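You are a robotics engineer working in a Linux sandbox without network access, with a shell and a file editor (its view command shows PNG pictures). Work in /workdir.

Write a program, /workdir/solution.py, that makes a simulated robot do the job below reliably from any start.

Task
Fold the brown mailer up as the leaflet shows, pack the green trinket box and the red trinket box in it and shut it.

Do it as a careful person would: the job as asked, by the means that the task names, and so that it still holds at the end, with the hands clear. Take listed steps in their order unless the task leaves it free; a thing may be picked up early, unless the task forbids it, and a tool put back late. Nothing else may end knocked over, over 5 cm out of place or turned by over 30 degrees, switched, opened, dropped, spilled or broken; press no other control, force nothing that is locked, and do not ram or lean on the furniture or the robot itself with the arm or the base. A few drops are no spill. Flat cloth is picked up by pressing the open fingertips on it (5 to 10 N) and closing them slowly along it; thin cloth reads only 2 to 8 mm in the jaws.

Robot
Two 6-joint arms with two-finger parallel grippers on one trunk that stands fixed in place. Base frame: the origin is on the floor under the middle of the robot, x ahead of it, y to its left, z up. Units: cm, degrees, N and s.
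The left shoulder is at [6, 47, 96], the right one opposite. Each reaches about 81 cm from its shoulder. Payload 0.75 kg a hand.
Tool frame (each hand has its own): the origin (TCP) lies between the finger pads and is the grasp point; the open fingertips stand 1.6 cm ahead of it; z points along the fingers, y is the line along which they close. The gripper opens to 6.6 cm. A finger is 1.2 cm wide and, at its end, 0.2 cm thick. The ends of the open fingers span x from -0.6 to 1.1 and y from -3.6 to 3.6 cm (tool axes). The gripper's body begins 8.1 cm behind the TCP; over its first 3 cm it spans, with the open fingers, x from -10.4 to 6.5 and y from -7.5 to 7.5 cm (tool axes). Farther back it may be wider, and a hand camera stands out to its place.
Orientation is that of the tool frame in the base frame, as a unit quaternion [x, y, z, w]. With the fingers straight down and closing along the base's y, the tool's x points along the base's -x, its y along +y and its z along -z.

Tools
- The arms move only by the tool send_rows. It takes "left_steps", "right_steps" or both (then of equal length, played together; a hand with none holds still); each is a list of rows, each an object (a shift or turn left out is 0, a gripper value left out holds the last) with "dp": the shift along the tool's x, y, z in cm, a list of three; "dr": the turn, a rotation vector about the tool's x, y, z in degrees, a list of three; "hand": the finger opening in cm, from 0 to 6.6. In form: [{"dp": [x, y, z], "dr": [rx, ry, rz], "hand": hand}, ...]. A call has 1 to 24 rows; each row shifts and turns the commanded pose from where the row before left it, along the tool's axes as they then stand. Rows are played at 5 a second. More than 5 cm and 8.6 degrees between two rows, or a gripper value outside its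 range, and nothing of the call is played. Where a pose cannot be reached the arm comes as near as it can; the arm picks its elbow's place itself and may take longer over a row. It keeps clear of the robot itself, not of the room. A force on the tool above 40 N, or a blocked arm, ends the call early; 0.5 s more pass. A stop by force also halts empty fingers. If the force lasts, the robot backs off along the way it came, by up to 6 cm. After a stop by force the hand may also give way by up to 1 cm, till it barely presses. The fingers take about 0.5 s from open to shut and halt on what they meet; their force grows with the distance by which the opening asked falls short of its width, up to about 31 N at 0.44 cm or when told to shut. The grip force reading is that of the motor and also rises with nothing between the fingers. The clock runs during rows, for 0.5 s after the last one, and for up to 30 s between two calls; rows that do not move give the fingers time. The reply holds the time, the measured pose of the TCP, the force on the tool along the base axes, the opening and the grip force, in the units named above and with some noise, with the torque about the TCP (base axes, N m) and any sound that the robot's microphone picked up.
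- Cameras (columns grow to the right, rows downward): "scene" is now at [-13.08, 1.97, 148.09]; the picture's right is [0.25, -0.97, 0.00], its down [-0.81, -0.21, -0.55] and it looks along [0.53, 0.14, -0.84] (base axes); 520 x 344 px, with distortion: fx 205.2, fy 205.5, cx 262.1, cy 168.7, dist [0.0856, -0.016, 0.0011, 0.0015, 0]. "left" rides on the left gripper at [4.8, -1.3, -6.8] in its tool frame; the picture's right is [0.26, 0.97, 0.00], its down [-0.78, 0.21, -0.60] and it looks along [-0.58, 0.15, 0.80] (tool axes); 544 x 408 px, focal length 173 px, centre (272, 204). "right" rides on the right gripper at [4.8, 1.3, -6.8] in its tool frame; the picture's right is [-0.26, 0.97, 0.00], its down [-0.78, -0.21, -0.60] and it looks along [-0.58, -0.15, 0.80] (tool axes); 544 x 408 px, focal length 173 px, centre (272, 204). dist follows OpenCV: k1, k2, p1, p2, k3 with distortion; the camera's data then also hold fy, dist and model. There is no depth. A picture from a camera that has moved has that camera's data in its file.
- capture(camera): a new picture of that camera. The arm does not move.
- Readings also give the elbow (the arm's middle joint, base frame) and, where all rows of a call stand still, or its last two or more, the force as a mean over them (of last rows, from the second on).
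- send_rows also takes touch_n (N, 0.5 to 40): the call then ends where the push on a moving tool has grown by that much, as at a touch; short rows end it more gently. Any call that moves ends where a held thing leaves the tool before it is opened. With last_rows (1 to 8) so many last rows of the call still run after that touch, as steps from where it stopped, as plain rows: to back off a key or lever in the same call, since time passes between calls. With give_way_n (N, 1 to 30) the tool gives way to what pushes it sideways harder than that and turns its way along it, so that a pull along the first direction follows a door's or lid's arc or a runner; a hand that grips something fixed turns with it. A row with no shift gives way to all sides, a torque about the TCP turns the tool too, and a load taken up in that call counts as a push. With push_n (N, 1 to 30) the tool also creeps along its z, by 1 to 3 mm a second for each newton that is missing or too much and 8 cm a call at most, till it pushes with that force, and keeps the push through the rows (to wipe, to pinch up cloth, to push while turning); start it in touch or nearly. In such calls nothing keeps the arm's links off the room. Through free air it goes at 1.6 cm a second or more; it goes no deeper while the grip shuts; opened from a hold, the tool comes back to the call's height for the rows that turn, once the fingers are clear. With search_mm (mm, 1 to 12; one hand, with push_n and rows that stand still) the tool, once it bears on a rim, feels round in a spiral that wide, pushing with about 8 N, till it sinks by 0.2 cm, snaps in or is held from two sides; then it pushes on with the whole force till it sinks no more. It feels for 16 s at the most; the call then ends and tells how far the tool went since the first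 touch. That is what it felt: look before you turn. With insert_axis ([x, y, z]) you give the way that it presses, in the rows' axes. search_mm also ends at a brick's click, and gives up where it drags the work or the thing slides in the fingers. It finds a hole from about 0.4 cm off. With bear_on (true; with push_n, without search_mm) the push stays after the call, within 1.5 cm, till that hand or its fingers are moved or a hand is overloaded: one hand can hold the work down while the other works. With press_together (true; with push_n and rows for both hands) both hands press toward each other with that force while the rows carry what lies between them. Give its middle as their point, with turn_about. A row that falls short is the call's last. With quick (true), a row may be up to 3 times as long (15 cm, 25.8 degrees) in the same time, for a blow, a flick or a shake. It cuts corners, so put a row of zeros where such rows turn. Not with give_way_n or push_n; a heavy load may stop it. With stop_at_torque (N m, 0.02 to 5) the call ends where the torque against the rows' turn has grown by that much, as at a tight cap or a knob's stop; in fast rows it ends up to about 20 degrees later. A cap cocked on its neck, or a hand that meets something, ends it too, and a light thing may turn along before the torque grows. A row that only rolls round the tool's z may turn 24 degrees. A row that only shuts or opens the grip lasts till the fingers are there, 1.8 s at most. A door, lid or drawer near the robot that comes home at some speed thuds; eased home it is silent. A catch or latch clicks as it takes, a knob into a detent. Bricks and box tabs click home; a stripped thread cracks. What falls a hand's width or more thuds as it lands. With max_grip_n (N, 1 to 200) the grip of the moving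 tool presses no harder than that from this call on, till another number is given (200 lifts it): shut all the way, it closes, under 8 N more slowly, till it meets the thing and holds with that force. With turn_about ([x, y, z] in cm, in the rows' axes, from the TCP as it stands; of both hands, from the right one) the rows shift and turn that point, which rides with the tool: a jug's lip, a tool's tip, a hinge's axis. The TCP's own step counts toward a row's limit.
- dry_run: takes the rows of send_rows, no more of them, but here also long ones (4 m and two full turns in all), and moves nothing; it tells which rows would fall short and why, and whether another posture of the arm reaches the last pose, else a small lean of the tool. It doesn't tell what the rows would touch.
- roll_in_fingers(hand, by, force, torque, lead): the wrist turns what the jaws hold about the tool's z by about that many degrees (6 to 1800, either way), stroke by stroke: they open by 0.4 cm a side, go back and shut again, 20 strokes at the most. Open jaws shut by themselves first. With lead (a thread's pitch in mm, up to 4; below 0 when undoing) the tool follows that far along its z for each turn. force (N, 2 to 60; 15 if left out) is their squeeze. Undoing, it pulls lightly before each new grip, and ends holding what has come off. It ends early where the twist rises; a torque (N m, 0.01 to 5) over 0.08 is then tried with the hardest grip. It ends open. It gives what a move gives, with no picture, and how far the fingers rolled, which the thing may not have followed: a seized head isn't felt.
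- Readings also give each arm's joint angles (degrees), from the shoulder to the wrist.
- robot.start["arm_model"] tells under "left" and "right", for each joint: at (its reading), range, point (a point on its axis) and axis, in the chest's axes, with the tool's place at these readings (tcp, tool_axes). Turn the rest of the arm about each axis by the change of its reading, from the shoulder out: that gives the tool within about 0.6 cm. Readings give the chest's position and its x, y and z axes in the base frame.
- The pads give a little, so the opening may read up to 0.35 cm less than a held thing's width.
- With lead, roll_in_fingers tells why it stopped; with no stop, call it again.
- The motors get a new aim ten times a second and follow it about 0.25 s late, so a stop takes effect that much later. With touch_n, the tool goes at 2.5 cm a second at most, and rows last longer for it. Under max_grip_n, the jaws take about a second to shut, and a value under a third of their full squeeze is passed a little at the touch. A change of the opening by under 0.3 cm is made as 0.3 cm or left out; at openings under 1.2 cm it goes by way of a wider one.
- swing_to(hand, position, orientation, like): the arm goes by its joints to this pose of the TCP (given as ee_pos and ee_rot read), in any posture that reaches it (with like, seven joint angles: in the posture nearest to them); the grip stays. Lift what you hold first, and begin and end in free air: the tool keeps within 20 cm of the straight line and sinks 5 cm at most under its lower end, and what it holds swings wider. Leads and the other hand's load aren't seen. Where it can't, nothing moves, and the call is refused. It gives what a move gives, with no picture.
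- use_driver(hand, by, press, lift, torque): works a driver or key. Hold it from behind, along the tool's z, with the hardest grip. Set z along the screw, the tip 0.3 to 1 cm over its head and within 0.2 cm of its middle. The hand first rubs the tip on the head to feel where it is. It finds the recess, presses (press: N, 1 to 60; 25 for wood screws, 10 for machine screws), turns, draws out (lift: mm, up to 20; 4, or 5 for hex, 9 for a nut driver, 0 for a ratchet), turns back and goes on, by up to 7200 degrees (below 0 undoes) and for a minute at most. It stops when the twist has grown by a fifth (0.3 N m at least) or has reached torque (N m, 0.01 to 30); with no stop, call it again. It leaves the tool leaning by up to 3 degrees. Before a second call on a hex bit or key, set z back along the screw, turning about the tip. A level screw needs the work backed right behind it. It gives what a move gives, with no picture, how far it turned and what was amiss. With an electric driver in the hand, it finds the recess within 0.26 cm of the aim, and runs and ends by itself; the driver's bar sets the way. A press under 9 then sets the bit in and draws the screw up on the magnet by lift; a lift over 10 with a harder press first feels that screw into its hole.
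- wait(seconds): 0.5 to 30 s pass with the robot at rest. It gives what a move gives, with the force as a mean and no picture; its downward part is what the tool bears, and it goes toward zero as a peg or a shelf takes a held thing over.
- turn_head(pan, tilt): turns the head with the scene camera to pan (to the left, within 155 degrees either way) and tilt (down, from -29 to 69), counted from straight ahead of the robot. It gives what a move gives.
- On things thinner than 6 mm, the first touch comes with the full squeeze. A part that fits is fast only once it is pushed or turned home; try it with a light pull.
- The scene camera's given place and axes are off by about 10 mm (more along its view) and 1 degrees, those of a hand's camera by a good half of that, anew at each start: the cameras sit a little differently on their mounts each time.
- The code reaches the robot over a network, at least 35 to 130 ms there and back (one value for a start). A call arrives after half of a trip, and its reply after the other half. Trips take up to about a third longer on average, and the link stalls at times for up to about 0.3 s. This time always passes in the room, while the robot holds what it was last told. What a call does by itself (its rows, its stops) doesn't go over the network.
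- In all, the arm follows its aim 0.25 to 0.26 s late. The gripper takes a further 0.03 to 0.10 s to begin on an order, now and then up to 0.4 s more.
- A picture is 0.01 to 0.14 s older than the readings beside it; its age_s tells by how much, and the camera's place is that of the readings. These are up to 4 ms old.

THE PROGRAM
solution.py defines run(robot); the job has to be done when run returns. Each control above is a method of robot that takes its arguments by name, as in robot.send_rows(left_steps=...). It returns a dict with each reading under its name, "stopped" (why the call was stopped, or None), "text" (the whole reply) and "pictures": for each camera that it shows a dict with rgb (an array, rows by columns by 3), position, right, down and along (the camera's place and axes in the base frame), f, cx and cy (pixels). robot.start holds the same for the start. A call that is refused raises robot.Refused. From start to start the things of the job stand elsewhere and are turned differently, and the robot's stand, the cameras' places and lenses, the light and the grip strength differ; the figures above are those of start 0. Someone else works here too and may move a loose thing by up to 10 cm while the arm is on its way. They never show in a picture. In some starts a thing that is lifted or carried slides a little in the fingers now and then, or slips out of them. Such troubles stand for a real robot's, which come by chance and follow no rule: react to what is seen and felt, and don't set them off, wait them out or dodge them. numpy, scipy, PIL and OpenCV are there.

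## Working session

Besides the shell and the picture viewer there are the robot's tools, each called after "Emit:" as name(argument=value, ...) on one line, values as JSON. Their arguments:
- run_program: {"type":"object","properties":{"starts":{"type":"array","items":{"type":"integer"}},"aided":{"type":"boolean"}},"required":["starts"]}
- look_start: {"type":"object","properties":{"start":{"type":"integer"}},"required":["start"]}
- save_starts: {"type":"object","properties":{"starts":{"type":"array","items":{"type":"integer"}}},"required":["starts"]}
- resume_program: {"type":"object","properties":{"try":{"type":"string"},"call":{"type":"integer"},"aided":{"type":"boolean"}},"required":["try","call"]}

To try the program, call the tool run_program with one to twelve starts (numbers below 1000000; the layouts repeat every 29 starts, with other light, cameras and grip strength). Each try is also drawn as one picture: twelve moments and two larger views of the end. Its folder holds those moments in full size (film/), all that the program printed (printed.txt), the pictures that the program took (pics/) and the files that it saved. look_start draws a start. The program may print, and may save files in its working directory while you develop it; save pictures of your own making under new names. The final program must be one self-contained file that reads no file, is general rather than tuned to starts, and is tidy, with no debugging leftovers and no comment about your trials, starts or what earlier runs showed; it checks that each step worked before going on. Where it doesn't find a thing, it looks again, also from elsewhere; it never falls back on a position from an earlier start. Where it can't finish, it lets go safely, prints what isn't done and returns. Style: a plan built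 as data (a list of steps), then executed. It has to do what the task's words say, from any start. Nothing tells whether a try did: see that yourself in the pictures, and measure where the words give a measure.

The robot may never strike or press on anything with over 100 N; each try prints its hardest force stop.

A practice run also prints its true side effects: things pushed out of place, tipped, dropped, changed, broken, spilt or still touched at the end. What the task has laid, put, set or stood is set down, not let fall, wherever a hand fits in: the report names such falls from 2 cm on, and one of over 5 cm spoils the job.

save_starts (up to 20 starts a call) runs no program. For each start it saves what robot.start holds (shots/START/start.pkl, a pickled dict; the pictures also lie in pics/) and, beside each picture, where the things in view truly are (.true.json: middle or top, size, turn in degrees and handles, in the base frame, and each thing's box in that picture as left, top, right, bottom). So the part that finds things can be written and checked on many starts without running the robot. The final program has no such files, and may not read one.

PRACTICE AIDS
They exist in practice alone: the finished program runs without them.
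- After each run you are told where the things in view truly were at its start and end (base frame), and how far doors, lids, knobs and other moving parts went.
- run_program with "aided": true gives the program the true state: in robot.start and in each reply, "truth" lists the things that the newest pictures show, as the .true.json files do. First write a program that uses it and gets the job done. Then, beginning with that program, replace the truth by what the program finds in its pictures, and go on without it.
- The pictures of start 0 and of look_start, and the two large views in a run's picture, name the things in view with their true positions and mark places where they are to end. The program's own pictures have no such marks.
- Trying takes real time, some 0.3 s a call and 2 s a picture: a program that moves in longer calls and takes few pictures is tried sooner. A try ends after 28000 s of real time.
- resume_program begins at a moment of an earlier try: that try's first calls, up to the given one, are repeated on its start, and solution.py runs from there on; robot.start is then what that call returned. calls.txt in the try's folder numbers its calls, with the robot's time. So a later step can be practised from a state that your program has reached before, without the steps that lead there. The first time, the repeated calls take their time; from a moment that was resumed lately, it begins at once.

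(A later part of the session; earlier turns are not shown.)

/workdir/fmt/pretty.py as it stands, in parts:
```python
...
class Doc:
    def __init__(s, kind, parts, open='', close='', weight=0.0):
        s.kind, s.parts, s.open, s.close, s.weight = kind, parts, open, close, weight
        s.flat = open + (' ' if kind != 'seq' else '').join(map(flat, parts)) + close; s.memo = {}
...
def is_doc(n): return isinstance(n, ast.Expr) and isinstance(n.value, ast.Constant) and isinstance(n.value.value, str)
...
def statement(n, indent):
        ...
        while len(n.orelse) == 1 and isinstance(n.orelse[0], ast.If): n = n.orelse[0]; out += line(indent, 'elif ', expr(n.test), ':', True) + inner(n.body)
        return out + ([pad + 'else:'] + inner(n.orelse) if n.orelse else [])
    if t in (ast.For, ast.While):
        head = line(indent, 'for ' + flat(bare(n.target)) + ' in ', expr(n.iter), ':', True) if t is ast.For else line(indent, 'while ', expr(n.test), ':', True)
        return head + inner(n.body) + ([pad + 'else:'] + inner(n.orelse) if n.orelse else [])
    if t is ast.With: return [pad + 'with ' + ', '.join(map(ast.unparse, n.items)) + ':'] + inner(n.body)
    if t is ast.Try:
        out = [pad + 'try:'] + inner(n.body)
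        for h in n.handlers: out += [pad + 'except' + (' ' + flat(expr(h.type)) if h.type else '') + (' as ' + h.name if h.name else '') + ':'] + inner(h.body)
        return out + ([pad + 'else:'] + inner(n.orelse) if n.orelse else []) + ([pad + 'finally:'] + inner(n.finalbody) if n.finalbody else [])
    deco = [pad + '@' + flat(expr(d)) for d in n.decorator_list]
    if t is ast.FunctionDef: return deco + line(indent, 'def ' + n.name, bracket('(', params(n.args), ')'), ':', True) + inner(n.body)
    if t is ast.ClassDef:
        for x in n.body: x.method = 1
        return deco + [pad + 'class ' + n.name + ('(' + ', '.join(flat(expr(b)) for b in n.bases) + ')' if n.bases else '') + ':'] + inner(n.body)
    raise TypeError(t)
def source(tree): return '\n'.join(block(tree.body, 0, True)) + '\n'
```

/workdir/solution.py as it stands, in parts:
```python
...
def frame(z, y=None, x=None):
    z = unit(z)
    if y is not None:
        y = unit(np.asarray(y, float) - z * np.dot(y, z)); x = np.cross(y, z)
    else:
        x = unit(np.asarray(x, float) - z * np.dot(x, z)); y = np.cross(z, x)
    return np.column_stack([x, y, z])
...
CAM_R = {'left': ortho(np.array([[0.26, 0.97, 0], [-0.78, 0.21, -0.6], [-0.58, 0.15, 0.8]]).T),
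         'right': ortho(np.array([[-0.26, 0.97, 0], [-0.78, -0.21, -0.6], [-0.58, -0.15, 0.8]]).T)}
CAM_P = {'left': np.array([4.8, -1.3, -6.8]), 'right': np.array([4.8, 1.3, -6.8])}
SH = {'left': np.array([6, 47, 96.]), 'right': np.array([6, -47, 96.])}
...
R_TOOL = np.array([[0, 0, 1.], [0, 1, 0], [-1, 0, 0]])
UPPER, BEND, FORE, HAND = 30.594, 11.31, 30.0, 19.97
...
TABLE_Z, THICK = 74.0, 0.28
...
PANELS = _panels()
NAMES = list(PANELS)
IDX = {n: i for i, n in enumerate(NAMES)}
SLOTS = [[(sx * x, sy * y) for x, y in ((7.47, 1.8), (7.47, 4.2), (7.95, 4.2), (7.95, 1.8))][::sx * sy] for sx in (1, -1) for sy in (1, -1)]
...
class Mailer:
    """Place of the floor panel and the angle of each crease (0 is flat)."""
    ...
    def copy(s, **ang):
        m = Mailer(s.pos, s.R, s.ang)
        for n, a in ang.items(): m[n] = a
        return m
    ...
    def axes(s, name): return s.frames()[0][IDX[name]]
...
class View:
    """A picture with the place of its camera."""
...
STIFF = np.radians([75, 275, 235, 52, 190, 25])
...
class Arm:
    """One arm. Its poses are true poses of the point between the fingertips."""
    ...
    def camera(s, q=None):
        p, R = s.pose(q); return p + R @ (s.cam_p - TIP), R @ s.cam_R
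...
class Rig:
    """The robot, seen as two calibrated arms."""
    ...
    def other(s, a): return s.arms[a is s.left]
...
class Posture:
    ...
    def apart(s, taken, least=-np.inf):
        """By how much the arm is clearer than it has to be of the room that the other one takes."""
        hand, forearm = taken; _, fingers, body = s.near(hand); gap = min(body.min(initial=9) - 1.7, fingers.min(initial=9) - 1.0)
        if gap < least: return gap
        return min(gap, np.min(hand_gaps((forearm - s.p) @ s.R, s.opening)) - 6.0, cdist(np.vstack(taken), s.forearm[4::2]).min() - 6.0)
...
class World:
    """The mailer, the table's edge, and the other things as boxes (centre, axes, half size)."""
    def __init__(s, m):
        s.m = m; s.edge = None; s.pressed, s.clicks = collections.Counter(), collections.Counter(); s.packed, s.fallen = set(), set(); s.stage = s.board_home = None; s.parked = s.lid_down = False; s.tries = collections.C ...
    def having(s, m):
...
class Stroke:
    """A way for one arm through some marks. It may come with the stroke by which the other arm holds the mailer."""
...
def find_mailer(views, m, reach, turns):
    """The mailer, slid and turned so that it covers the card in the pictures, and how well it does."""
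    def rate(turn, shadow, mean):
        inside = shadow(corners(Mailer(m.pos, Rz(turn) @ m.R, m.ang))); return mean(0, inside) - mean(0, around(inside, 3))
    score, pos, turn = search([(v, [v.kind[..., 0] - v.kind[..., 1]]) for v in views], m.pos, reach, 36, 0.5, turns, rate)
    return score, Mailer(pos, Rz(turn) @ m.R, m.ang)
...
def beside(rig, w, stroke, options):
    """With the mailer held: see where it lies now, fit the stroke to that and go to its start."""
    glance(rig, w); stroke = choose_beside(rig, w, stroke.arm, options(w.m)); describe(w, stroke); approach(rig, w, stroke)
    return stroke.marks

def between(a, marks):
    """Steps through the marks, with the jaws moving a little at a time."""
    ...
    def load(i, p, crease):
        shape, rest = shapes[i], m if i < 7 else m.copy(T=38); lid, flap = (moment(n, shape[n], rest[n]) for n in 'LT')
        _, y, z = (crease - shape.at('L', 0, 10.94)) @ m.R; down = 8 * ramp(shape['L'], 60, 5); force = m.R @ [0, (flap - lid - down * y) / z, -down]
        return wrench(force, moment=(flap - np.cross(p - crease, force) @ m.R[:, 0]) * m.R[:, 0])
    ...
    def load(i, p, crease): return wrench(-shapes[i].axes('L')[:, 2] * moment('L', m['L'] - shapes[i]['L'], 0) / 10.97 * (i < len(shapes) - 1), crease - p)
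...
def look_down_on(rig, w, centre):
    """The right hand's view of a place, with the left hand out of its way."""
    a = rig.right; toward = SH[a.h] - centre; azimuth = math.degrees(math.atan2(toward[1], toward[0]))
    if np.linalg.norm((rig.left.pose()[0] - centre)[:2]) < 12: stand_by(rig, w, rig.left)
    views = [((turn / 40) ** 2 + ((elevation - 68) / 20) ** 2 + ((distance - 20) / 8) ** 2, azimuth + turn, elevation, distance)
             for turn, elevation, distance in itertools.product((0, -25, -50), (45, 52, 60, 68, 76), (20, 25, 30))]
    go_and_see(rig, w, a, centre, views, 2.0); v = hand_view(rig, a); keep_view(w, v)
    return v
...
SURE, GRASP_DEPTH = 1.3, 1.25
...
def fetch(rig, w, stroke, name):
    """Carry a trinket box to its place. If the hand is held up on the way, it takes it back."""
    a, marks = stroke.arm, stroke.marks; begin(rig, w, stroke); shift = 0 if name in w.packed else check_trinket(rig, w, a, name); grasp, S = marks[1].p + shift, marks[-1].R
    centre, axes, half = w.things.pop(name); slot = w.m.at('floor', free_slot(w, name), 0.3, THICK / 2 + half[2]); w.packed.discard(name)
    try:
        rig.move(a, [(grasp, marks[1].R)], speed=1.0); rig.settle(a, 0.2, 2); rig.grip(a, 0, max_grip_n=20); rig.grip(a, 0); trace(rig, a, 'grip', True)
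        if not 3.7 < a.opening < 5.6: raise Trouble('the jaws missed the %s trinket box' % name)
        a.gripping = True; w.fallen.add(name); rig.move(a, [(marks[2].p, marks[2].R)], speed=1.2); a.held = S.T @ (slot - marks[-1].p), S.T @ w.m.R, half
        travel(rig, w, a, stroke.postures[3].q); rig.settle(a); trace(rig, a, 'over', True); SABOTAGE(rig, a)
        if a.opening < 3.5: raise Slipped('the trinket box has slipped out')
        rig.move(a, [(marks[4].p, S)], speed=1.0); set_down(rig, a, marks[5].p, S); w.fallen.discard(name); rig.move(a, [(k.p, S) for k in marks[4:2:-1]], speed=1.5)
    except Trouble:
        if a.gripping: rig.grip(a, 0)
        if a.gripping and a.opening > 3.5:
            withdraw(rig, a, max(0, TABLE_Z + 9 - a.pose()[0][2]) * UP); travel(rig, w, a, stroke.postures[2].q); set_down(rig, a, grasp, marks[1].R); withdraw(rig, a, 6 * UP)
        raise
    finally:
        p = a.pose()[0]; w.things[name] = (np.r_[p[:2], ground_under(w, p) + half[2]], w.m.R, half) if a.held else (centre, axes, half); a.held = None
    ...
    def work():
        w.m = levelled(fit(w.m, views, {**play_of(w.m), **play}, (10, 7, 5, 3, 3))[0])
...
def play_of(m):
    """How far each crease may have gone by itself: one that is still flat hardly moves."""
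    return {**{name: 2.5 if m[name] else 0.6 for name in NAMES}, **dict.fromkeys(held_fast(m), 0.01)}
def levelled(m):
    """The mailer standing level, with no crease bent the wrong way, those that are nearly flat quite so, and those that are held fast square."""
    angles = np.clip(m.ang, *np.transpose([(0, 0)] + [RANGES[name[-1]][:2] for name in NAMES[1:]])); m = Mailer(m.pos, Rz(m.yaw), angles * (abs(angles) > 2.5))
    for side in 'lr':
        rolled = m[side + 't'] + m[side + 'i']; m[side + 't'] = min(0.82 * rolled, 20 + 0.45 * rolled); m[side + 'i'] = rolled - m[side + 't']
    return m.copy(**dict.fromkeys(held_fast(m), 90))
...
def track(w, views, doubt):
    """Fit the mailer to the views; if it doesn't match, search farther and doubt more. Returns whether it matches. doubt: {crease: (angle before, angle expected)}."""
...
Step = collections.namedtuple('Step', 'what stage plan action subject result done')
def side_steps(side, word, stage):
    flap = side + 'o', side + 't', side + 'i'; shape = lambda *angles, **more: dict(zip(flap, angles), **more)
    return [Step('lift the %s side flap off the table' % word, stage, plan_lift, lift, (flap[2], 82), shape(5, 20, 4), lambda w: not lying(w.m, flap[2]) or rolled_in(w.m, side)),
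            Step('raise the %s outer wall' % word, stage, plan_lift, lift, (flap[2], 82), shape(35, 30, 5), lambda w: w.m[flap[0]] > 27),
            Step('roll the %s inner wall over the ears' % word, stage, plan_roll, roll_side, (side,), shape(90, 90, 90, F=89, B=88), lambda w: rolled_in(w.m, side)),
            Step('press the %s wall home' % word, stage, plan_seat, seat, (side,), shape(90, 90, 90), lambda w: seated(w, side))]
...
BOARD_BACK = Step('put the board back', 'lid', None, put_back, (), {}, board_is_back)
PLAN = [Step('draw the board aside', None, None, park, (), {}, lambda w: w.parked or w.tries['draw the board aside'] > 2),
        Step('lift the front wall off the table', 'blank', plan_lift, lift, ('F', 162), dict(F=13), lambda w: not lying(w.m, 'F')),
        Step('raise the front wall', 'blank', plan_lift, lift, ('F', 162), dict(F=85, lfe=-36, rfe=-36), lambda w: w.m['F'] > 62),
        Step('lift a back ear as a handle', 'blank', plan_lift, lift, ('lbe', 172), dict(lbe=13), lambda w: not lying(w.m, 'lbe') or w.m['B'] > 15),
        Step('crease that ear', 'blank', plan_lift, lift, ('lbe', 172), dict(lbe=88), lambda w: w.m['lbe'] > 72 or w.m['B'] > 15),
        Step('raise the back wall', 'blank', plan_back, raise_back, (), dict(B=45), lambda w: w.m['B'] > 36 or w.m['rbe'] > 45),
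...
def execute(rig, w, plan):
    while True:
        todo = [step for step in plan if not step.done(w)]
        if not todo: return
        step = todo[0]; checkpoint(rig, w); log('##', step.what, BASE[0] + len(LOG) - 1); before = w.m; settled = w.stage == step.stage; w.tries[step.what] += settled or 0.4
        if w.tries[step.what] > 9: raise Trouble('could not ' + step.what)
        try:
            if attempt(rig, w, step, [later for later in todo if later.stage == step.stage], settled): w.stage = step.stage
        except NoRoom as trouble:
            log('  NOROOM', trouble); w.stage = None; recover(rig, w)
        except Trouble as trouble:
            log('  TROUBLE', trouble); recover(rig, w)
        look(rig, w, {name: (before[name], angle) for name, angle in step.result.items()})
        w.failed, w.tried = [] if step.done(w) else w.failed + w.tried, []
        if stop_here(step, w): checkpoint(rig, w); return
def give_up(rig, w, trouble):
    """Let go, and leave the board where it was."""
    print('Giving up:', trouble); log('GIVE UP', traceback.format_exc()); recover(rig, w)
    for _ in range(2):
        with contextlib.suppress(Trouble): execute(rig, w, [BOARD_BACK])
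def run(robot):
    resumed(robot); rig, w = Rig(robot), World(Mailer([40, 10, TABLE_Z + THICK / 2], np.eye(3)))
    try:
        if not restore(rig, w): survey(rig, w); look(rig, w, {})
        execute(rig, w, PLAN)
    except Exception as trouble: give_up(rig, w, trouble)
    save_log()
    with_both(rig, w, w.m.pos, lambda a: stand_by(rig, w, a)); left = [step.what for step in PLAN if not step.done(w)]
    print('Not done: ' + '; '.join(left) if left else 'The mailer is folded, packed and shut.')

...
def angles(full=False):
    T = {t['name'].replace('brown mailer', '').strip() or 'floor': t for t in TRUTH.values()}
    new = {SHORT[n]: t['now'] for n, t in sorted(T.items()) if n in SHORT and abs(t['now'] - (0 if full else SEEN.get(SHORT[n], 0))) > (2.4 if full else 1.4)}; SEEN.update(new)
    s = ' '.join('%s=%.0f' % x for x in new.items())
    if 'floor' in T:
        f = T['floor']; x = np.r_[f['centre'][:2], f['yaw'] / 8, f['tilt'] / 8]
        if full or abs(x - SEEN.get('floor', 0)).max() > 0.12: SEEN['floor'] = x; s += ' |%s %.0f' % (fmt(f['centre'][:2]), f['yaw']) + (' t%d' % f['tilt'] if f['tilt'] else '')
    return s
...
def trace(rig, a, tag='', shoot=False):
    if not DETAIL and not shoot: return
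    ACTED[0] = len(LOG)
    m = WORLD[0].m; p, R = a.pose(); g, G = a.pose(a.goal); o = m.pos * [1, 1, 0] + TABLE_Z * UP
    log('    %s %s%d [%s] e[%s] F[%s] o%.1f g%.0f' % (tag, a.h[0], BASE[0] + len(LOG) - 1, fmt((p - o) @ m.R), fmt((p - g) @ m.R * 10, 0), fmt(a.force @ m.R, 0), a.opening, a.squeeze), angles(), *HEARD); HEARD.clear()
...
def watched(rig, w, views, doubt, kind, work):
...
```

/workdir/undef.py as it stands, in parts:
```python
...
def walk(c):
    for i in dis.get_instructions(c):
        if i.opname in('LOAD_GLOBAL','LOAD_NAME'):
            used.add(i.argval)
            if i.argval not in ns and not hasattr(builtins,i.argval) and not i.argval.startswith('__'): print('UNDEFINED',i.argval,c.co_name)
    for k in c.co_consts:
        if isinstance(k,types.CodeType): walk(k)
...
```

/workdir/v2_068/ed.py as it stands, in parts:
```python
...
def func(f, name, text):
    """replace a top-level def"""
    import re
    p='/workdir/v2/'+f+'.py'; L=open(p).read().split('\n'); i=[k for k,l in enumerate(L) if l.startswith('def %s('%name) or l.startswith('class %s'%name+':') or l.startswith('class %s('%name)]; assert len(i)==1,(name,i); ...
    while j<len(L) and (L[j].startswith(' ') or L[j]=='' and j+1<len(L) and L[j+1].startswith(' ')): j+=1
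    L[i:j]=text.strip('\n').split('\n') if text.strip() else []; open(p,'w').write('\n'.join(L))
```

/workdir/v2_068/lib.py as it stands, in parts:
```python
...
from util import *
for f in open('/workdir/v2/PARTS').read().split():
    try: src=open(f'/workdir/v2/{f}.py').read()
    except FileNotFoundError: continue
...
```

```bash
cd /workdir && ls runs/068_start73 && ls runs/068_start73/pics | head -8 && ls runs/068_start73/pics | wc -l && head -c 1500 runs/068_start73/calls.txt && echo && cat runs/068_start73/pics/$(ls runs/068_start73/pics | grep json | sed -n 5p) && grep -c click runs/068_start73/calls.txt runs/068_start73/out.txt; cat v2/ed.py
```

```text
calls.txt
film
film.png
log.pkl
looks.pkl
out.txt
pics
printed.txt
solution.py
states.pkl
000_left.json
000_left.png
000_right.json
000_right.png
000_scene.json
000_scene.png
007_scene.json
007_scene.png
406
1 0.8 s swing_to
2 4.4 s send_rows
3 5.3 s swing_to
4 8.0 s send_rows
5 9.4 s turn_head
6 9.6 s capture
7 11.8 s send_rows
8 15.1 s send_rows
9 15.9 s send_rows
10 16.1 s capture
11 20.4 s send_rows
12 21.2 s send_rows
13 21.4 s capture
14 25.7 s send_rows
15 26.6 s send_rows
16 26.7 s capture
17 32.2 s send_rows
18 33.0 s send_rows
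19 33.4 s capture
20 36.9 s send_rows
21 37.8 s send_rows
22 37.9 s capture
23 42.4 s send_rows
24 42.5 s capture
25 49.3 s send_rows
26 51.1 s send_rows
27 56.8 s send_rows
28 57.6 s send_rows
29 57.8 s capture
30 61.8 s send_rows
31 61.9 s capture
32 65.6 s send_rows
33 66.7 s send_rows
34 66.8 s capture
35 71.6 s send_rows
36 72.4 s send_rows
37 72.6 s capture
38 76.4 s send_rows
39 76.5 s capture
40 80.6 s send_rows
41 81.4 s send_rows
42 81.6 s capture
43 88.4 s send_rows
44 90.1 s send_rows
45 90.2 s capture
46 96.6 s send_rows
47 96.7 s capture
48 98.6 s send_rows
49 98.7 s capture
50 103.6 s send_rows
51 107.1 s send_rows
52 107.2 s capture
53 107.4 s capture
54 107.5 s capture
55 113.5 s send_rows
56 117.1 s send_rows
57 118.1 s send_rows
58 119.0 s send_rows
59 119.1 s capture
60 120.4 s send_rows
61 121.3 s send_rows
62 122.1 s send_rows
63 123.1 s send_rows
64 123.9 s send_rows
65 125.0 s send_rows
66 128.9 s send_rows
67 130.5 s send_rows
68 135.4 s send_rows
69 135.6 s capture
70 137.6 s send_rows
71 137.7 s capture
72 139.2 s send_rows
73 143.9 s send_rows
74 144.1 s capture
75 144.2 s capture
76 144.4 s capture
77 156.5 s send_rows
{"position": [26.12, 18.14, 95.78], "right": [0.7157, 0.6972, -0.0414], "down": [0.5076, -0.4786, 0.7164], "along": [0.4797, -0.5338, -0.6964], "f": 172.7, "cx": 272.0, "cy": 204.0, "age_s": 0.053}runs/068_start73/calls.txt:0
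runs/068_start73/out.txt:2
def sub(f, a, b, n=1):
    p='/workdir/v2/'+f+'.py'; s=open(p).read()
    assert s.count(a)>=1, ('missing', f, a[:60])
    assert n==0 or s.count(a)==n, ('count', s.count(a), f, a[:60])
    open(p,'w').write(s.replace(a,b))
def func(f, name, text):
    """replace a top-level def"""
    import re
    p='/workdir/v2/'+f+'.py'; L=open(p).read().split('\n'); i=[k for k,l in enumerate(L) if l.startswith('def %s('%name) or l.startswith('class %s'%name+':') or l.startswith('class %s('%name)]; assert len(i)==1,(name,i); i=i[0]; j=i+1
    while j<len(L) and (L[j].startswith(' ') or L[j]=='' and j+1<len(L) and L[j+1].startswith(' ')): j+=1
    L[i:j]=text.strip('\n').split('\n') if text.strip() else []; open(p,'w').write('\n'.join(L))
```

```bash
cd /workdir && python3 - <<'E'
exec(open('/workdir/v2/ed.py').read())
sub('main', "with contextlib.suppress(Trouble): execute(rig, w, [BOARD_BACK])", "with contextlib.suppress(Trouble, Lost): execute(rig, w, [BOARD_BACK])")
E
cat > /workdir/fmt/words.py <<'E'
"""Texts and names for the final form."""
MODULE = """Fold the brown mailer, pack the green and the red trinket box in it and shut it.

The program finds the flat blank and calibrates both arms and all three cameras on it. Then it works through PLAN, a list of steps. For each step it chooses, from a model of the hinged card, a stroke for one hand and mostly a hold for the other. It plays them with the force that the crease needs, looks at the result, and goes on only when the step's own test is met.

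Units are cm, degrees and N, in the base frame. Throughout, p is a position, R a matrix whose columns are axes, q the six joint angles of an arm, X an array of points and u an array of pixels. A box is (centre, axes, half size)."""
SECTIONS = dict(base='Geometry', kin='Kinematics of the arms', model='Model of the mailer', vision='Fitting the model to pictures', arm='Driving the soft arms', calib='Calibration', plan='Choosing strokes and free ways',
    scene='Finding things in pictures', hold='Holding and pushing', fold='Folding the walls', lid='Folding and shutting the lid', shift='Sliding the mailer to where the hands have room', pack='Packing the trinket boxes',
    board='Sliding the board aside and back', sight='Looking', track="Keeping track of the mailer's shape", steps='The plan', main='Carrying the plan out')
NOTES = {
 'CAM_R': "Where the hands' cameras nominally sit, in the tool's axes, and where the shoulders are.",
 'SIGN': "The left arm mirrors the right one. Lengths of the links, and the angle by which the upper arm is offset.",
 'TABLE_Z': "Height of the table and thickness of the card; half sizes of a trinket box and of the board that the boxes stand on.",
 'PANELS': "Panels: 'floor', 'F' front wall, 'B' back wall, 'L' lid, 'T' tuck flap; and, after 'l' or 'r' for the side, 'fe' front ear, 'be' back ear, 'o' outer wall, 't' wall top, 'i' inner wall, 'w' lid wing. A panel's name also names the crease that joins it to its parent.",
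 'TABLE_HUE': "The table's colour as chroma() gives it, and the outline of a finger as its hand's camera sees it.",
 'TIP': "The point between the fingertips, from the TCP; each joint's stiffness (N m per degree) and its greatest sag (degrees).",
 'LIMITS': "The range within which each joint is planned.",
 'BODY': "The gripper's body, its camera and the wrist as boxes (centre, half size), from between the fingertips.",
 'BRACE': "The share of the working hand's push that the holding hand leans against.",
 'CREASE': "The moment (N cm) at which each kind of crease yields.",
 'FLAP': "The width of a wall or ear, the places along its edge where a finger may take it, and the forces that keep the finger against that edge.",
 'SIDE_CURL': "How a side flap curls while it is lifted by its edge: (angle of the outer wall, both upper creases together).",
 'ROLL': "Stages of rolling a side wall in: (angle of the outer wall, both upper creases together, share of the hand's outward lean). Then the forward leans of the hand at the first and the last stage.",
 'SEAT_SPOTS': "Where along a rolled wall it is pressed, one place after the other.",
 'TUCK_BEND': "Angles of the lid and of its tuck flap while that flap is creased and eased back.",
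 'SPAN': "How far the fingertips bear from the tuck flap's crease, and the stages of shutting the lid as angles of lid and flap. The pressing stages also give the hand's tilt and opening.",
 'DRAG_SPOTS': "Where on the flat blank each hand may press to slide it.",
 'HOMES': "The place (x, y, yaw) at which the hands have most room in each stage, and the places that the mailer may be slid to.",
 'COLOURS': "The trinket boxes, the score from which one counts as seen, and how far below its top the fingertips take it.",
 'PARKING': "Where the trinket boxes are easy to grasp and out of the mailer's way, and the shifts that are considered.",
 'CALIBRATION_VIEWS': "Lean, swing and spin of the hand, and height of its camera.",
 'RANGES': "Least angle, greatest angle and search step for each kind of crease.",
 'Step': "what: the step in words. stage: steps of one stage share a place for the mailer. plan(rig, world, *subject) chooses a stroke, and action(rig, world, stroke, *subject) plays it. result: the angles expected after it. done(world): the test that it has worked.",
}
DOCS = {
 'frame': "Axes with that z, and with y or x as near to the given direction as can be.",
 'rv': "The rotation vector of a rotation matrix.", 'rot': "The rotation matrix of a rotation vector.", 'ortho': "The nearest rotation matrix.",
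 '_r': "The rotation about the x, y or z axis (0, 1 or 2).",
 'chain': "The TCP's position and axes at these joint angles, each joint's axis and a point on it.",
 'ik': "The joint angles that bring the TCP to a pose with the elbow up, or None.",
 'joints': "The six joint angles in a reply, without the fixed one.",
 '_arc': "Points on an arc.", '_sym': "A polygon from its right half.",
 '_panels': "For each panel of the flat blank: its parent, a point on its crease, that crease's direction, and its outline.",
 '_lineage': "For each panel, the creases between it and the floor.",
 '_rim': "Points along the cut edges of both faces: their places, outward normals, faces and panels.",
 '_labels': "A map of the flat blank with the number of the panel in each cell, 20 cells to the cm.",
 'Mailer.copy': "A copy, with these creases at other angles.", 'Mailer.memo': "What has been worked out for the present place and shape.",
 'Mailer.at': "Where a point of the flat blank is, taken as a part of that panel.", 'Mailer.placed': "The same shape at another place on the table.",
 'sample': "The image's values at these pixels.", 'ramp': "0 at start, 1 at end, and straight in between.", 'chroma': "The logarithms of red over green and of green over blue.",
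 'View.project': "The pixels at which these points are seen.", 'rim_points': "Where these points of the rim are.",
 'jacobian': "How a point of the hand shifts and turns for each degree of each joint.",
 'Arm.__init__': None, 'Arm.read': "Take the readings of a reply. The rounded joint angles are refined by the TCP's position.",
 'Arm.solve': "The joint readings at which the hand truly has this pose, or None.", 'Arm.camera': "The true place and axes of the hand's camera.",
 'Arm.give': "By how much the joints yield while the hand exerts this load.",
 'Rig.take': "Note the readings and the clicks in a reply.", 'Rig.sync': "Take the arm to be commanded to where it is.", 'Rig.swing': "Swing an arm to these joint angles.",
 'Rig.blend': "Postures from q0 to q1 by the joints, one for each row.", 'Rig.move': "Take one hand through the marks.", 'Rig.grip': "Move the jaws and leave the arm as it is.",
 'finger_pixels': "Where a hand's camera sees points of the tool if it is shifted and turned on its mount by that much.",
 'finger_edges': "Pixels along the fingers' outline, and its normals there.", 'finger_mask': "The pixels of a hand's camera that its own fingers cover.",
 '_skin': "Points all over the flat blank, and the panel of each.", 'skin': "Where the points of the skin are.",
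 'finger_points': "Points along the edges of both fingers, in the tool's axes.", 'box_gap': "How far points are outside a box that lies round the origin.",
 'thinned': "One of the points for each cell of that size.", 'standing': "The room that an arm takes up where it stands.",
 'World.gaps': "By how much an arm is clearer than it has to be of the table, of the mailer and of each other thing.",
 'joined': "The points of the mailer in all these shapes together.", 'allowed': "Whether there is a posture, and it is within the joints' ranges.",
 'reach_cost': "The strain at a pose, which is infinite out of reach.", 'tightness': "The cost of a narrow gap.",
 'commanded': "The posture that an arm is commanded to while it exerts a load.",
 'joints_for': "The joint angles at each mark, or None if the arm can't go through them all.", 'choose': "The cheapest stroke.",
 'draw': "The mask of these polygons.", 'around': "The band of that width round a mask.", 'rectangle': "The corners of a level rectangle with half sizes x and y.",
 'hand_of': "-1 for a panel on the left, 1 for one on the right.", 'springs_to': "The angle at which a crease comes to rest after it was bent that far.",
 'option': "An entry for strokes(). counted: the strain that is known already.",
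 'holds': "A function that gives the options for holding the mailer at these spots of its floor and of its front wall.",
 'stand_by': "Take a hand up and out of the way.", 'bear_down': "Press down till the reading shows that force.",
 'hold_down': "Take up a hold on the mailer and press it down with that force.", 'let_go': "End a hold.",
 'stretched': "The rows, spread over that many.", 'pushing': "The mark with another load.", 'gripping': "The marks with the jaws left as they are.",
 'inward': "The level direction in which a flap folds.", 'tip_height': "The height of the fingers' lowest point.",
 'plan_lift': "A stroke that lifts a flap, and a hold that keeps the rest of the mailer down.",
 'lift': "Pry a flap off the table, or carry it round to the angle top and ease it back.",
 'angles_to': "Angles from rest to top, at most a step apart.", 'ear_options': "An ear is bent well past square, so that it springs back to square.",
 'push_round': "Push a small flap round while the other hand holds the mailer with that force.",
 'take_back': "Grip a back ear and swing the back wall up by it.", 'raise_back': "Crease the back wall while the other hand holds the floor.",
 'plan_roll': "While the first wall is rolled in, the other hand keeps the back wall upright by its far ear. For the second one it bears on the first.",
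 'roll_side': "Roll a side wall in over its ears and squeeze its tabs into their slots.",
 'seated': "Whether a wall has clicked and been pressed once, or has been pressed all along.",
 'wing_options': "A lid wing is bent well past square, so that it springs back to square.",
 'opening_options': "The flap is straightened a little while the lid is drawn back.",
 'fingertip_mark': "The mark at which one fingertip bears on the middle line of the lid or of its tuck flap.",
 'shut_lid': "Bend the tuck flap under, lower it into the box with a look at two heights, and press the lid down.",
 'ground_under': "The height of what a trinket box at p stands on.",
 'nudge_options': "The shut fingers bear on the trinket box that is most in the lid's way, and draw it clear.",
 'hand_view': "A picture of a hand's camera, with what the robot itself hides marked.", 'arm_parts': "The arm as a few convex bodies.",
 'platform_parts': "The top of the robot's own stand, in strips.", 'views_of_mailer': "Views of the mailer from an arm's side, at best wide degrees round from its front.",
 'find_blank': "Look for the flat blank with the head's camera, turning the head till it is found.",
 'side_steps': "The steps that make one side wall.", 'execute': "Work at the first step that isn't done, and look, till all are done.",
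 'run': "Do the job, draw the hands back and tell what is left undone.",
}
GLOBALS = dict(Rot='Rotation', rv='rotvec', rot='rotation', Rz='about_z', ortho='orthonormal', _r='about_axis', SH='SHOULDER', CAM_R='CAMERA_AXES', CAM_P='CAMERA_PLACE', IDX='INDEX', chain='kinematics', ik='inverse_kinematics',
    joints='joint_angles', R_TOOL='TOOL_AXES', STIFF='STIFFNESS', allowed='within_limits', _sym='_mirrored', THICK='THICKNESS', UPPER='UPPER_ARM', FORE='FOREARM', BEND='ELBOW_OFFSET', HAND='HAND_LENGTH', hand_of='sign_of')
ATTRS = dict(h='hand', m='mailer', ang='angles', cam_p='camera_place', cam_R='camera_axes', img='image', f='focal', c='centre', zero='offsets', band='friction', cmd='commanded', lum='light', eye0='given_eye', axes0='given_axes', dist='distortion')
DEFAULT = dict(w='world', m='mailer', a='arm', b='holder', v='view', k='mark', h='hand', rep='reply', pic='picture', ix='numbers', sd='sigma', im='image', img='image', it='_', n='count', d='way')
LOCALS = """
unit v=vector
rot v=vector
Rz a=angle
ortho M=matrix
sind a=angle
cosd a=angle
_r ax=axis a=angle c=cos s=sin
chain s=sign el=elbow wr=wrist
ik s=sign w=wrist r=radius d=distance c=cos_elbow e=elbow a=lean head=heading
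joints j=angles
_arc a=angle a0=first a1=last r=radius
_panels P=panels s=sign -v
_rim pts=points k=panel s=slot a=start b=end L=length
_labels k=panel n=name s=slot
Mailer.__init__ ang=angles
Mailer.copy ang=angles n=name a=angle
Mailer.__getitem__ n=name
Mailer.__setitem__ n=name a=angle
Mailer.frames -k ax=axes pv=pivots a=axis
cast o=origin d=directions u=cells
sample uv=pixels
ramp a=start b=end
chroma g=logs
View.project -a -b -k
View.classify c=hue lum=light
View.inside h=height w=width
rim_points k=panel
outline m=count n=normals d=sight t2=along px=pixel tang=tangent dist=distance
edge_scores s=steps t=along k=offset a=values n=normals P=pixels lum=light
find_edges k=best w=weight g=slope dc=change win=window n=normals
fit m0=prior k=name w=weight n=panels cam=camera d=update
jacobian ax=axes pt=pivots
Arm.read j=angles
Rig.script d=shift w=turn
Rig.play joints=postures
Rig.rows w=spin
Rig.blend u=before v=after
finger_edges U=pixels N=normals P=finger d=along
find_mount v=shot w=weight d=slope
calibrate m0=prior mm=placed w=weight n=each
_skin g=grid k=panel
finger_points s=back b=side
hand_gaps s=back u=outside b=box t=taper big=most
box_gap d=beyond
sweep p=posture
World.gaps allowed=may_touch n=name
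joined ix=kept
strokes n=number joints=path
choose_beside b=partner o=entry
choose_pair b=partner
attitudes az=azimuth
raised r=out
route h=first k=last u=start v=stop o=width
travel v=via
from_above u=offsets uv=pixels
draw P=polygon
corners n=name k=panel
search k=number n=middle P=polygon
find_trinket k=corner
find_board P=polygon
find_table_edge s=found
find_leaflet k=cell n=normal G=green W=pale d=offset
bending_force n=name
bearing v=values P=points u=cells A=axes
stance d=outward
begin b=partner
lift_options k=rank n=hinge
round_options A=turned
turn_ear_in b=arm
opening_options
flap_options
plan_tuck n=name
slide_path b=offset
pack_options S=R_inside
fetch S=R_inside
arm_parts b=box
calibration_views s=sign k=number
agreement n=normals P=polygon
mismatch P=polygon
BODY_POINTS b=box h=half
"""
E
cat > /workdir/fmt/final.py <<'E'
"""Build the final solution.py from v2."""
import ast, sys, re, builtins, copy
sys.path.insert(0, '/workdir/fmt')
import pretty
from words import *
parts = {f: open(f'/workdir/v2/{f}.py').read() for f in open('/workdir/v2/PARTS').read().split() if f != 'rec'}
def sub(f, a, b, n=1):
    assert parts[f].count(a) == n, (f, a[:70], parts[f].count(a)); parts[f] = parts[f].replace(a, b)
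exec(open('/workdir/fmt/subs.py').read())
body = []
for f, text in parts.items():
    tree = ast.parse(text)
    for n in ast.walk(tree):
        if isinstance(n, ast.Constant) and isinstance(n.value, float):
            s = ast.get_source_segment(text, n)
            if 'e' in s: n.spelt = s
    first = next(n for n in tree.body if not isinstance(n, (ast.Import, ast.ImportFrom))); first.notes = ['--- ' + SECTIONS[f]]; body += tree.body
tree = ast.Module(body, [])
DEV = {'log', 'trace', 'describe', 'checkpoint', 'record', 'keep_view', 'SABOTAGE', 'resumed', 'save_log'}
def called(n): return n.func.id if isinstance(n, ast.Call) and isinstance(n.func, ast.Name) else None
def names(n): return {x.id for x in ast.walk(n) if isinstance(x, ast.Name)}
def pure(n): return all(called(x) in ('len',) or not isinstance(x, ast.Call) for x in ast.walk(n))
def blocks(n):
    for x in ast.walk(n):
        for field in ('body', 'orelse', 'finalbody'):
            if isinstance(getattr(x, field, None), list): yield x, field
def keep_notes(old, new):
    if hasattr(old, 'notes'): new[0].notes = old.notes
    return new
def strip(body):
    out = []
    for n in body:
        for field in ('body', 'orelse', 'finalbody'):
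            if getattr(n, field, None): setattr(n, field, strip(getattr(n, field)))
        for h in getattr(n, 'handlers', []):
            h.body = strip(h.body); assert h.body
            if h.name and not any(h.name in names(x) for x in h.body): h.name = None
        if isinstance(n, ast.Expr) and called(n.value) in DEV: continue
        if isinstance(n, ast.If) and called(n.test) == 'stop_here': continue
        if isinstance(n, ast.If) and isinstance(n.test, ast.UnaryOp) and called(n.test.operand) == 'restore': out += n.body; continue
        if isinstance(n, ast.If) and not n.body: assert pure(n.test) and not n.orelse, ast.unparse(n.test); continue
        out.append(n)
    return out
tree.body = strip(tree.body)
def units():
    for n in tree.body:
        if isinstance(n, ast.ClassDef):
            for x in n.body:
                if isinstance(x, ast.FunctionDef): yield n.name + '.' + x.name, x, True
        elif isinstance(n, ast.FunctionDef): yield n.name, n, False
        elif isinstance(n, ast.Assign): yield ast.unparse(n.targets[0]).strip('()').split(',')[0], n, False
seen = set()
for name, n, method in units():
    if isinstance(n, ast.FunctionDef):
        if DOCS.get(name):
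            if pretty.is_doc(n.body[0]): n.body.pop(0)
            n.body.insert(0, ast.Expr(ast.Constant(DOCS[name])))
        seen.add(name)
    elif name in NOTES: n.notes = getattr(n, 'notes', []) + [NOTES[name]]; seen.add(name)
assert not (set(DOCS) | set(NOTES)) - seen, (set(DOCS) | set(NOTES)) - seen
# lambdas with a name become defs; long tuple assignments are split
def reshape(body, local_functions, top):
    out = []
    for n in body:
        if isinstance(n, ast.Assign) and isinstance(n.value, ast.Lambda) and len(n.targets) == 1:
            out += keep_notes(n, [ast.FunctionDef(n.targets[0].id, n.value.args, [ast.Return(n.value.body)], [], None, None, [])]); continue
        if isinstance(n, ast.Assign) and len(n.targets) == 1 and isinstance(n.targets[0], ast.Tuple) and isinstance(n.value, ast.Tuple) and len(n.value.elts) == len(n.targets[0].elts) \
                and not any(isinstance(x, ast.Starred) for x in n.value.elts + n.targets[0].elts):
            T, V = n.targets[0].elts, n.value.elts; text = ast.unparse(n); safe = True
            for i, t in enumerate(T):
                for later in V[i + 1:]:
                    calls = [x for x in ast.walk(later) if isinstance(x, ast.Call)]
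                    if any(isinstance(x, (ast.Attribute, ast.Subscript)) for x in ast.walk(t)):
                        if any(not ast.unparse(c.func).startswith(('np.', 'collections.', 'set')) and not ast.unparse(c.func).endswith('.copy') for c in calls): safe = False
                        if isinstance(t, ast.Subscript) and names(t.value) & names(later): safe = False
                        if {x.attr for x in ast.walk(t) if isinstance(x, ast.Attribute)} & {x.attr for x in ast.walk(later) if isinstance(x, ast.Attribute)}: safe = False
                    elif names(t) & names(later) or names(later) & local_functions: safe = False
                if any(names(t) & names(u) for u in T[i + 1:] if isinstance(t, ast.Name)): safe = False
            if safe and (top or len(text) > 56 or len(T) > 3): out += keep_notes(n, [ast.Assign([t], v, lineno=0) for t, v in zip(T, V)]); continue
        out.append(n)
    return out
tree.body = reshape(tree.body, set(), True)
for name, n, method in units():
    if isinstance(n, ast.FunctionDef):
        inner = {x.name for x in ast.walk(n) if isinstance(x, ast.FunctionDef)} | {x.targets[0].id for x in ast.walk(n) if isinstance(x, ast.Assign) and isinstance(x.value, ast.Lambda)}
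        for x, field in list(blocks(n)): setattr(x, field, reshape(getattr(x, field), inner, False))
class Formats(ast.NodeTransformer):
    def visit_BinOp(self, n):
        self.generic_visit(n)
        if isinstance(n.op, ast.Mod) and isinstance(n.left, ast.Constant) and isinstance(n.left.value, str):
            before, after = n.left.value.split('%s'); assert '%' not in before + after and not isinstance(n.right, ast.Tuple)
            return ast.JoinedStr([x for x in (before and ast.Constant(before), ast.FormattedValue(n.right, -1), after and ast.Constant(after)) if x])
        return n
Formats().visit(tree)
# names
table = {l.split()[0]: l.split()[1:] for l in LOCALS.strip().split('\n')}; keywords = {x.arg for x in ast.walk(tree) if isinstance(x, ast.keyword)}; errors = []
def bound(n):
    inner = [x for x in ast.walk(n) if x is not n] if isinstance(n, ast.FunctionDef) else list(ast.walk(n.value))
    return {x.id for x in inner if isinstance(x, ast.Name) and isinstance(x.ctx, ast.Store)} | {x.arg for x in inner if isinstance(x, ast.arg)} | {x.name for x in inner if isinstance(x, (ast.FunctionDef, ast.ExceptHandler))}
def rename(n, mapping):
    for x in ast.walk(n):
        if isinstance(x, ast.Name): x.id = mapping.get(x.id, x.id)
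        elif isinstance(x, ast.arg): x.arg = mapping.get(x.arg, x.arg)
        elif isinstance(x, ast.FunctionDef) and x is not n: x.name = mapping.get(x.name, x.name)
        elif isinstance(x, ast.Nonlocal): x.names = [mapping.get(y, y) for y in x.names]
for name, n, method in units():
    own = bound(n); mapping = {**DEFAULT, **({'s': 'self'} if method else {})}
    for entry in table.pop(name, []):
        old = entry.lstrip('-').split('=')[0]
        if old not in own: errors.append((name, 'no local', old))
        if entry[0] == '-': mapping.pop(old, None)
        else: mapping[old] = entry.split('=')[1]
    mapping = {old: new for old, new in mapping.items() if old in own}; present = own | names(n)
    for old, new in mapping.items():
        if new == '_':
            if any(isinstance(x, ast.Name) and x.id in (old, '_') and isinstance(x.ctx, ast.Load) for x in ast.walk(n)): errors.append((name, 'read', old))
        elif new in present or list(mapping.values()).count(new) > 1: errors.append((name, 'clash', old, new))
        if old in keywords and any(isinstance(x, ast.arg) and x.arg == old for x in ast.walk(n)): errors.append((name, 'keyword', old))
    if '-v' in sys.argv and mapping: print(name, ' '.join(f'{o}={x}' for o, x in mapping.items() if o in 'bkhndv' and x == DEFAULT[o]))
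    rename(n, mapping)
assert not table, table
everything = names(tree) | {x.arg for x in ast.walk(tree) if isinstance(x, ast.arg)} | {x.name for x in ast.walk(tree) if isinstance(x, (ast.FunctionDef, ast.ClassDef))}
errors += [('global clash', new) for new in GLOBALS.values() if new in everything]
for name, n, method in units():
    errors += [(name, 'shadows', old) for old in bound(n) & set(GLOBALS)]
    rename(n, GLOBALS)
    if isinstance(n, ast.FunctionDef) and not method: n.name = GLOBALS.get(n.name, n.name)
attrs = {x.attr for x in ast.walk(tree) if isinstance(x, ast.Attribute)} | {name.split('.')[1] for name, n, method in units() if method}
errors += [('attr clash', new) for new in ATTRS.values() if new in attrs]
for x in ast.walk(tree):
    if isinstance(x, ast.Attribute): x.attr = ATTRS.get(x.attr, x.attr)
    if isinstance(x, ast.alias) and x.asname == 'Rot': x.asname = None
    if isinstance(x, ast.Import) and x.names[0].name == 'cv2': x.gap = 1
for name, n, method in units():
    if name == 'PLAN': n.one_each = 1
    if name == 'side_steps': n.body[-1].one_each = 1
for e in errors: print(e)
assert not errors
tree.body.insert(0, ast.Expr(ast.Constant(MODULE))); ast.fix_missing_locations(tree); text = pretty.source(tree)
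def plain(t):
    t = copy.deepcopy(t)
    for x in ast.walk(t):
        if pretty.is_doc(x): x.value.value = ' '.join(x.value.value.split())
    return ast.unparse(t)
assert plain(ast.parse(text)) == plain(tree)
open('/workdir/fmt/out.py', 'w').write(text); lines = text.split('\n'); print(len(lines), 'lines;', [i + 1 for i, l in enumerate(lines) if len(l) > 120], 'too long')
for name, n, method in units():
    if isinstance(n, ast.FunctionDef):
        read = {x.id for x in ast.walk(n) if isinstance(x, ast.Name) and isinstance(x.ctx, ast.Load)}; idle = bound(n) - read - {'_', 'self', None}
        if idle: print('unused in', name, idle)
E
cat > /workdir/fmt/subs.py <<'E'
sub('base', 'import numpy as np\nimport cv2\n', 'import cv2\nimport numpy as np\n')
sub('base', 'UP = np.array([0, 0, 1.0])\n', '')
sub('base', 'def unit(v):', 'UP = np.array([0, 0, 1.0])\ndef unit(v):')
sub('base', 'def rv(R): return np.degrees(cv2.Rodrigues(np.ascontiguousarray(R))[0].ravel()) if 0 < np.trace(R) < 2.999 else Rot.from_matrix(R).as_rotvec(degrees=True)',
    'def rv(R):\n    if 0 < np.trace(R) < 2.999: return np.degrees(cv2.Rodrigues(np.ascontiguousarray(R))[0].ravel())\n    return Rot.from_matrix(R).as_rotvec(degrees=True)')
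i = parts['base'].index('CAM_R = '); parts['kin'] = parts['base'][i:] + parts['kin']; parts['base'] = parts['base'][:i]
sub('model', 'IDX = {n: i for i, n in enumerate(NAMES)}', 'IDX = {name: i for i, name in enumerate(NAMES)}')
sub('model', '''LINEAGE = np.zeros((len(NAMES), len(NAMES)), bool)
for _n in NAMES[1:]:
    LINEAGE[IDX[_n]] = LINEAGE[IDX[PANELS[_n][0]]]; LINEAGE[IDX[_n], IDX[_n]] = True
''', '''def _lineage():
    lineage = np.zeros((len(NAMES), len(NAMES)), bool)
    for name in NAMES[1:]:
        lineage[IDX[name]] = lineage[IDX[PANELS[name][0]]]; lineage[IDX[name], IDX[name]] = True
    return lineage
''')
sub('model', '[(IDX[n], PANELS[n][3]) for n in NAMES] + [(0, s)', '[(IDX[name], PANELS[name][3]) for name in NAMES] + [(0, s)')
sub('model', '''RIM, RIM_OUT, RIM_FACE, RIM_OWNER = _rim()
LABELS = np.full((840, 840), -1, np.int16)
for _k, _poly in [(IDX[n], PANELS[n][3]) for n in NAMES] + [(-1, s) for s in SLOTS]:
    cv2.fillPoly(LABELS, [np.round((np.array(_poly) + [21, 13]) * 20 * 16).astype(np.int32)], _k, shift=4)
''', '''def _labels():
    labels = np.full((840, 840), -1, np.int16)
    for k, poly in [(IDX[n], PANELS[n][3]) for n in NAMES] + [(-1, s) for s in SLOTS]:
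        cv2.fillPoly(labels, [np.round((np.array(poly) + [21, 13]) * 20 * 16).astype(np.int32)], k, shift=4)
    return labels
LINEAGE = _lineage()
RIM, RIM_OUT, RIM_FACE, RIM_OWNER = _rim()
LABELS = _labels()
''')
sub('vision', "spread.get(k, spread.get('*', 0.01))", 'spread.get(k, 0.01)')
sub('vision', 'v.support = 0.0; v.hits = np.zeros(n)', 'v.support = 0.0')
sub('vision', 'v.hits = np.bincount(RIM_OWNER[ix], w * (abs(r) < 1.2), n); v.support = float(v.hits.sum())', 'v.support = float((w * (abs(r) < 1.2)).sum())')
sub('calib', '    return np.median(abs(r)) < 0.6\n', '')
sub('plan', 'def __init__(s, arm, marks, postures, cost, gap):\n        s.arm, s.marks, s.postures, s.cost, s.gap, s.hold = arm, marks, postures, cost, gap, None', 'def __init__(s, arm, marks, postures, cost):\n        s.arm, s.marks, s.postures, s.cost, s.hold = arm, marks, postures, cost, None')
sub('plan', 'Stroke(a, marks, postures, cost, gap)', 'Stroke(a, marks, postures, cost)')
sub('pack', "COLOURS = 'green', 'red'\n", "COLOURS = 'green', 'red'\nSURE, GRASP_DEPTH = 1.3, 1.25\n")
sub('pack', '\nSURE, GRASP_DEPTH = 1.3, 1.25\ndef grasp_axes', '\ndef grasp_axes')
sub('sight', "watched(rig, w, views, doubt, 'look', lambda: track(w, views, doubt))", 'track(w, views, doubt)')
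sub('sight', '''    def work():
        w.m = levelled(fit(w.m, views, {**play_of(w.m), **play}, (10, 7, 5, 3, 3))[0])
    watched(rig, w, views, {}, 'glance', work)
''', '''    w.m = levelled(fit(w.m, views, {**play_of(w.m), **play}, (10, 7, 5, 3, 3))[0])
''')
sub('sight', "    watched(rig, w, views, {}, 'still', lambda: None)\n", '')
sub('sight', 'score, near, yaw = find_trinket(v, name, near, reach)', '_, near, yaw = find_trinket(v, name, near, reach)')
sub('sight', 'score, again = find_mailer([v], w.m, 12', '_, again = find_mailer([v], w.m, 12')
sub('steps', 'lambda w, n=n: len(w.packed - w.fallen) >= n) for n, which', 'lambda w, n=n: len(w.packed - w.fallen) >= n) for n, which')
E
cd /workdir && time python3 fmt/final.py -v 2>&1 | grep -v '^[A-Za-z_.]* $' | cut -c1-200
```

```text
chain h=hand
ik h=hand
joints h=hand
_arc n=count
_rim n=count
Mailer.frames n=count
outline v=view
edge_scores v=view
find_edges v=view
fit v=view
jacobian h=hand
Arm.__init__ h=hand
Rig.rows n=count
Rig.blend n=count
finger_pixels h=hand
finger_edges h=hand
calibrate v=view
Stroke.taken k=mark
Stroke.aimed k=mark
Stroke.leeway b=holder k=mark
joints_for k=mark
strokes k=mark h=hand
choose_pair k=mark
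route n=count
from_above v=view
search v=view
find_mailer v=view
find_trinket v=view
find_underside v=view
find_board v=view
find_table_edge v=view
find_leaflet v=view
finger_holds n=count
holds k=mark
stance h=hand
between k=mark n=count
braced b=holder
stretched n=count
gripping k=mark
follow k=mark
ease_back k=mark
hook_point d=way
lift_options d=way
find_edge b=holder d=way
pry b=holder k=mark d=way
crease_hard d=way
lift b=holder k=mark d=way
push_round b=holder k=mark
back_options k=mark
raise_back b=holder k=mark
roll_options k=mark d=way
roll_side b=holder
plan_wing k=mark
open_lid b=holder
check_corner k=mark
drag_options n=count
drag k=mark n=count
carry k=mark
spot_trinket v=view
spot_packed v=view
spot_board v=view
look_down_on v=view
see_trinket v=view
check_trinket v=view
fetch k=mark
slide_things k=mark
hull_mask v=view
hand_view v=view
head_view v=view
all_views v=view
find_things v=view
find_blank v=view
calibration_views v=view
survey v=view
blank_out v=view
weigh_pixels v=view
agreement v=view
refit v=view
mismatch v=view
track v=view
PLAN n=count
('World.gaps', 'clash', 'n', 'name')
('find_board', 'clash', 'm', 'mailer')
('check_corner', 'clash', 'k', 'mark')
Traceback (most recent call last):
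  File "/workdir/fmt/final.py", line 138, in <module>
    assert not errors
           ^^^^^^^^^^
AssertionError
real	0m3.499s
user	0m2.360s
sys	0m0.062s
```

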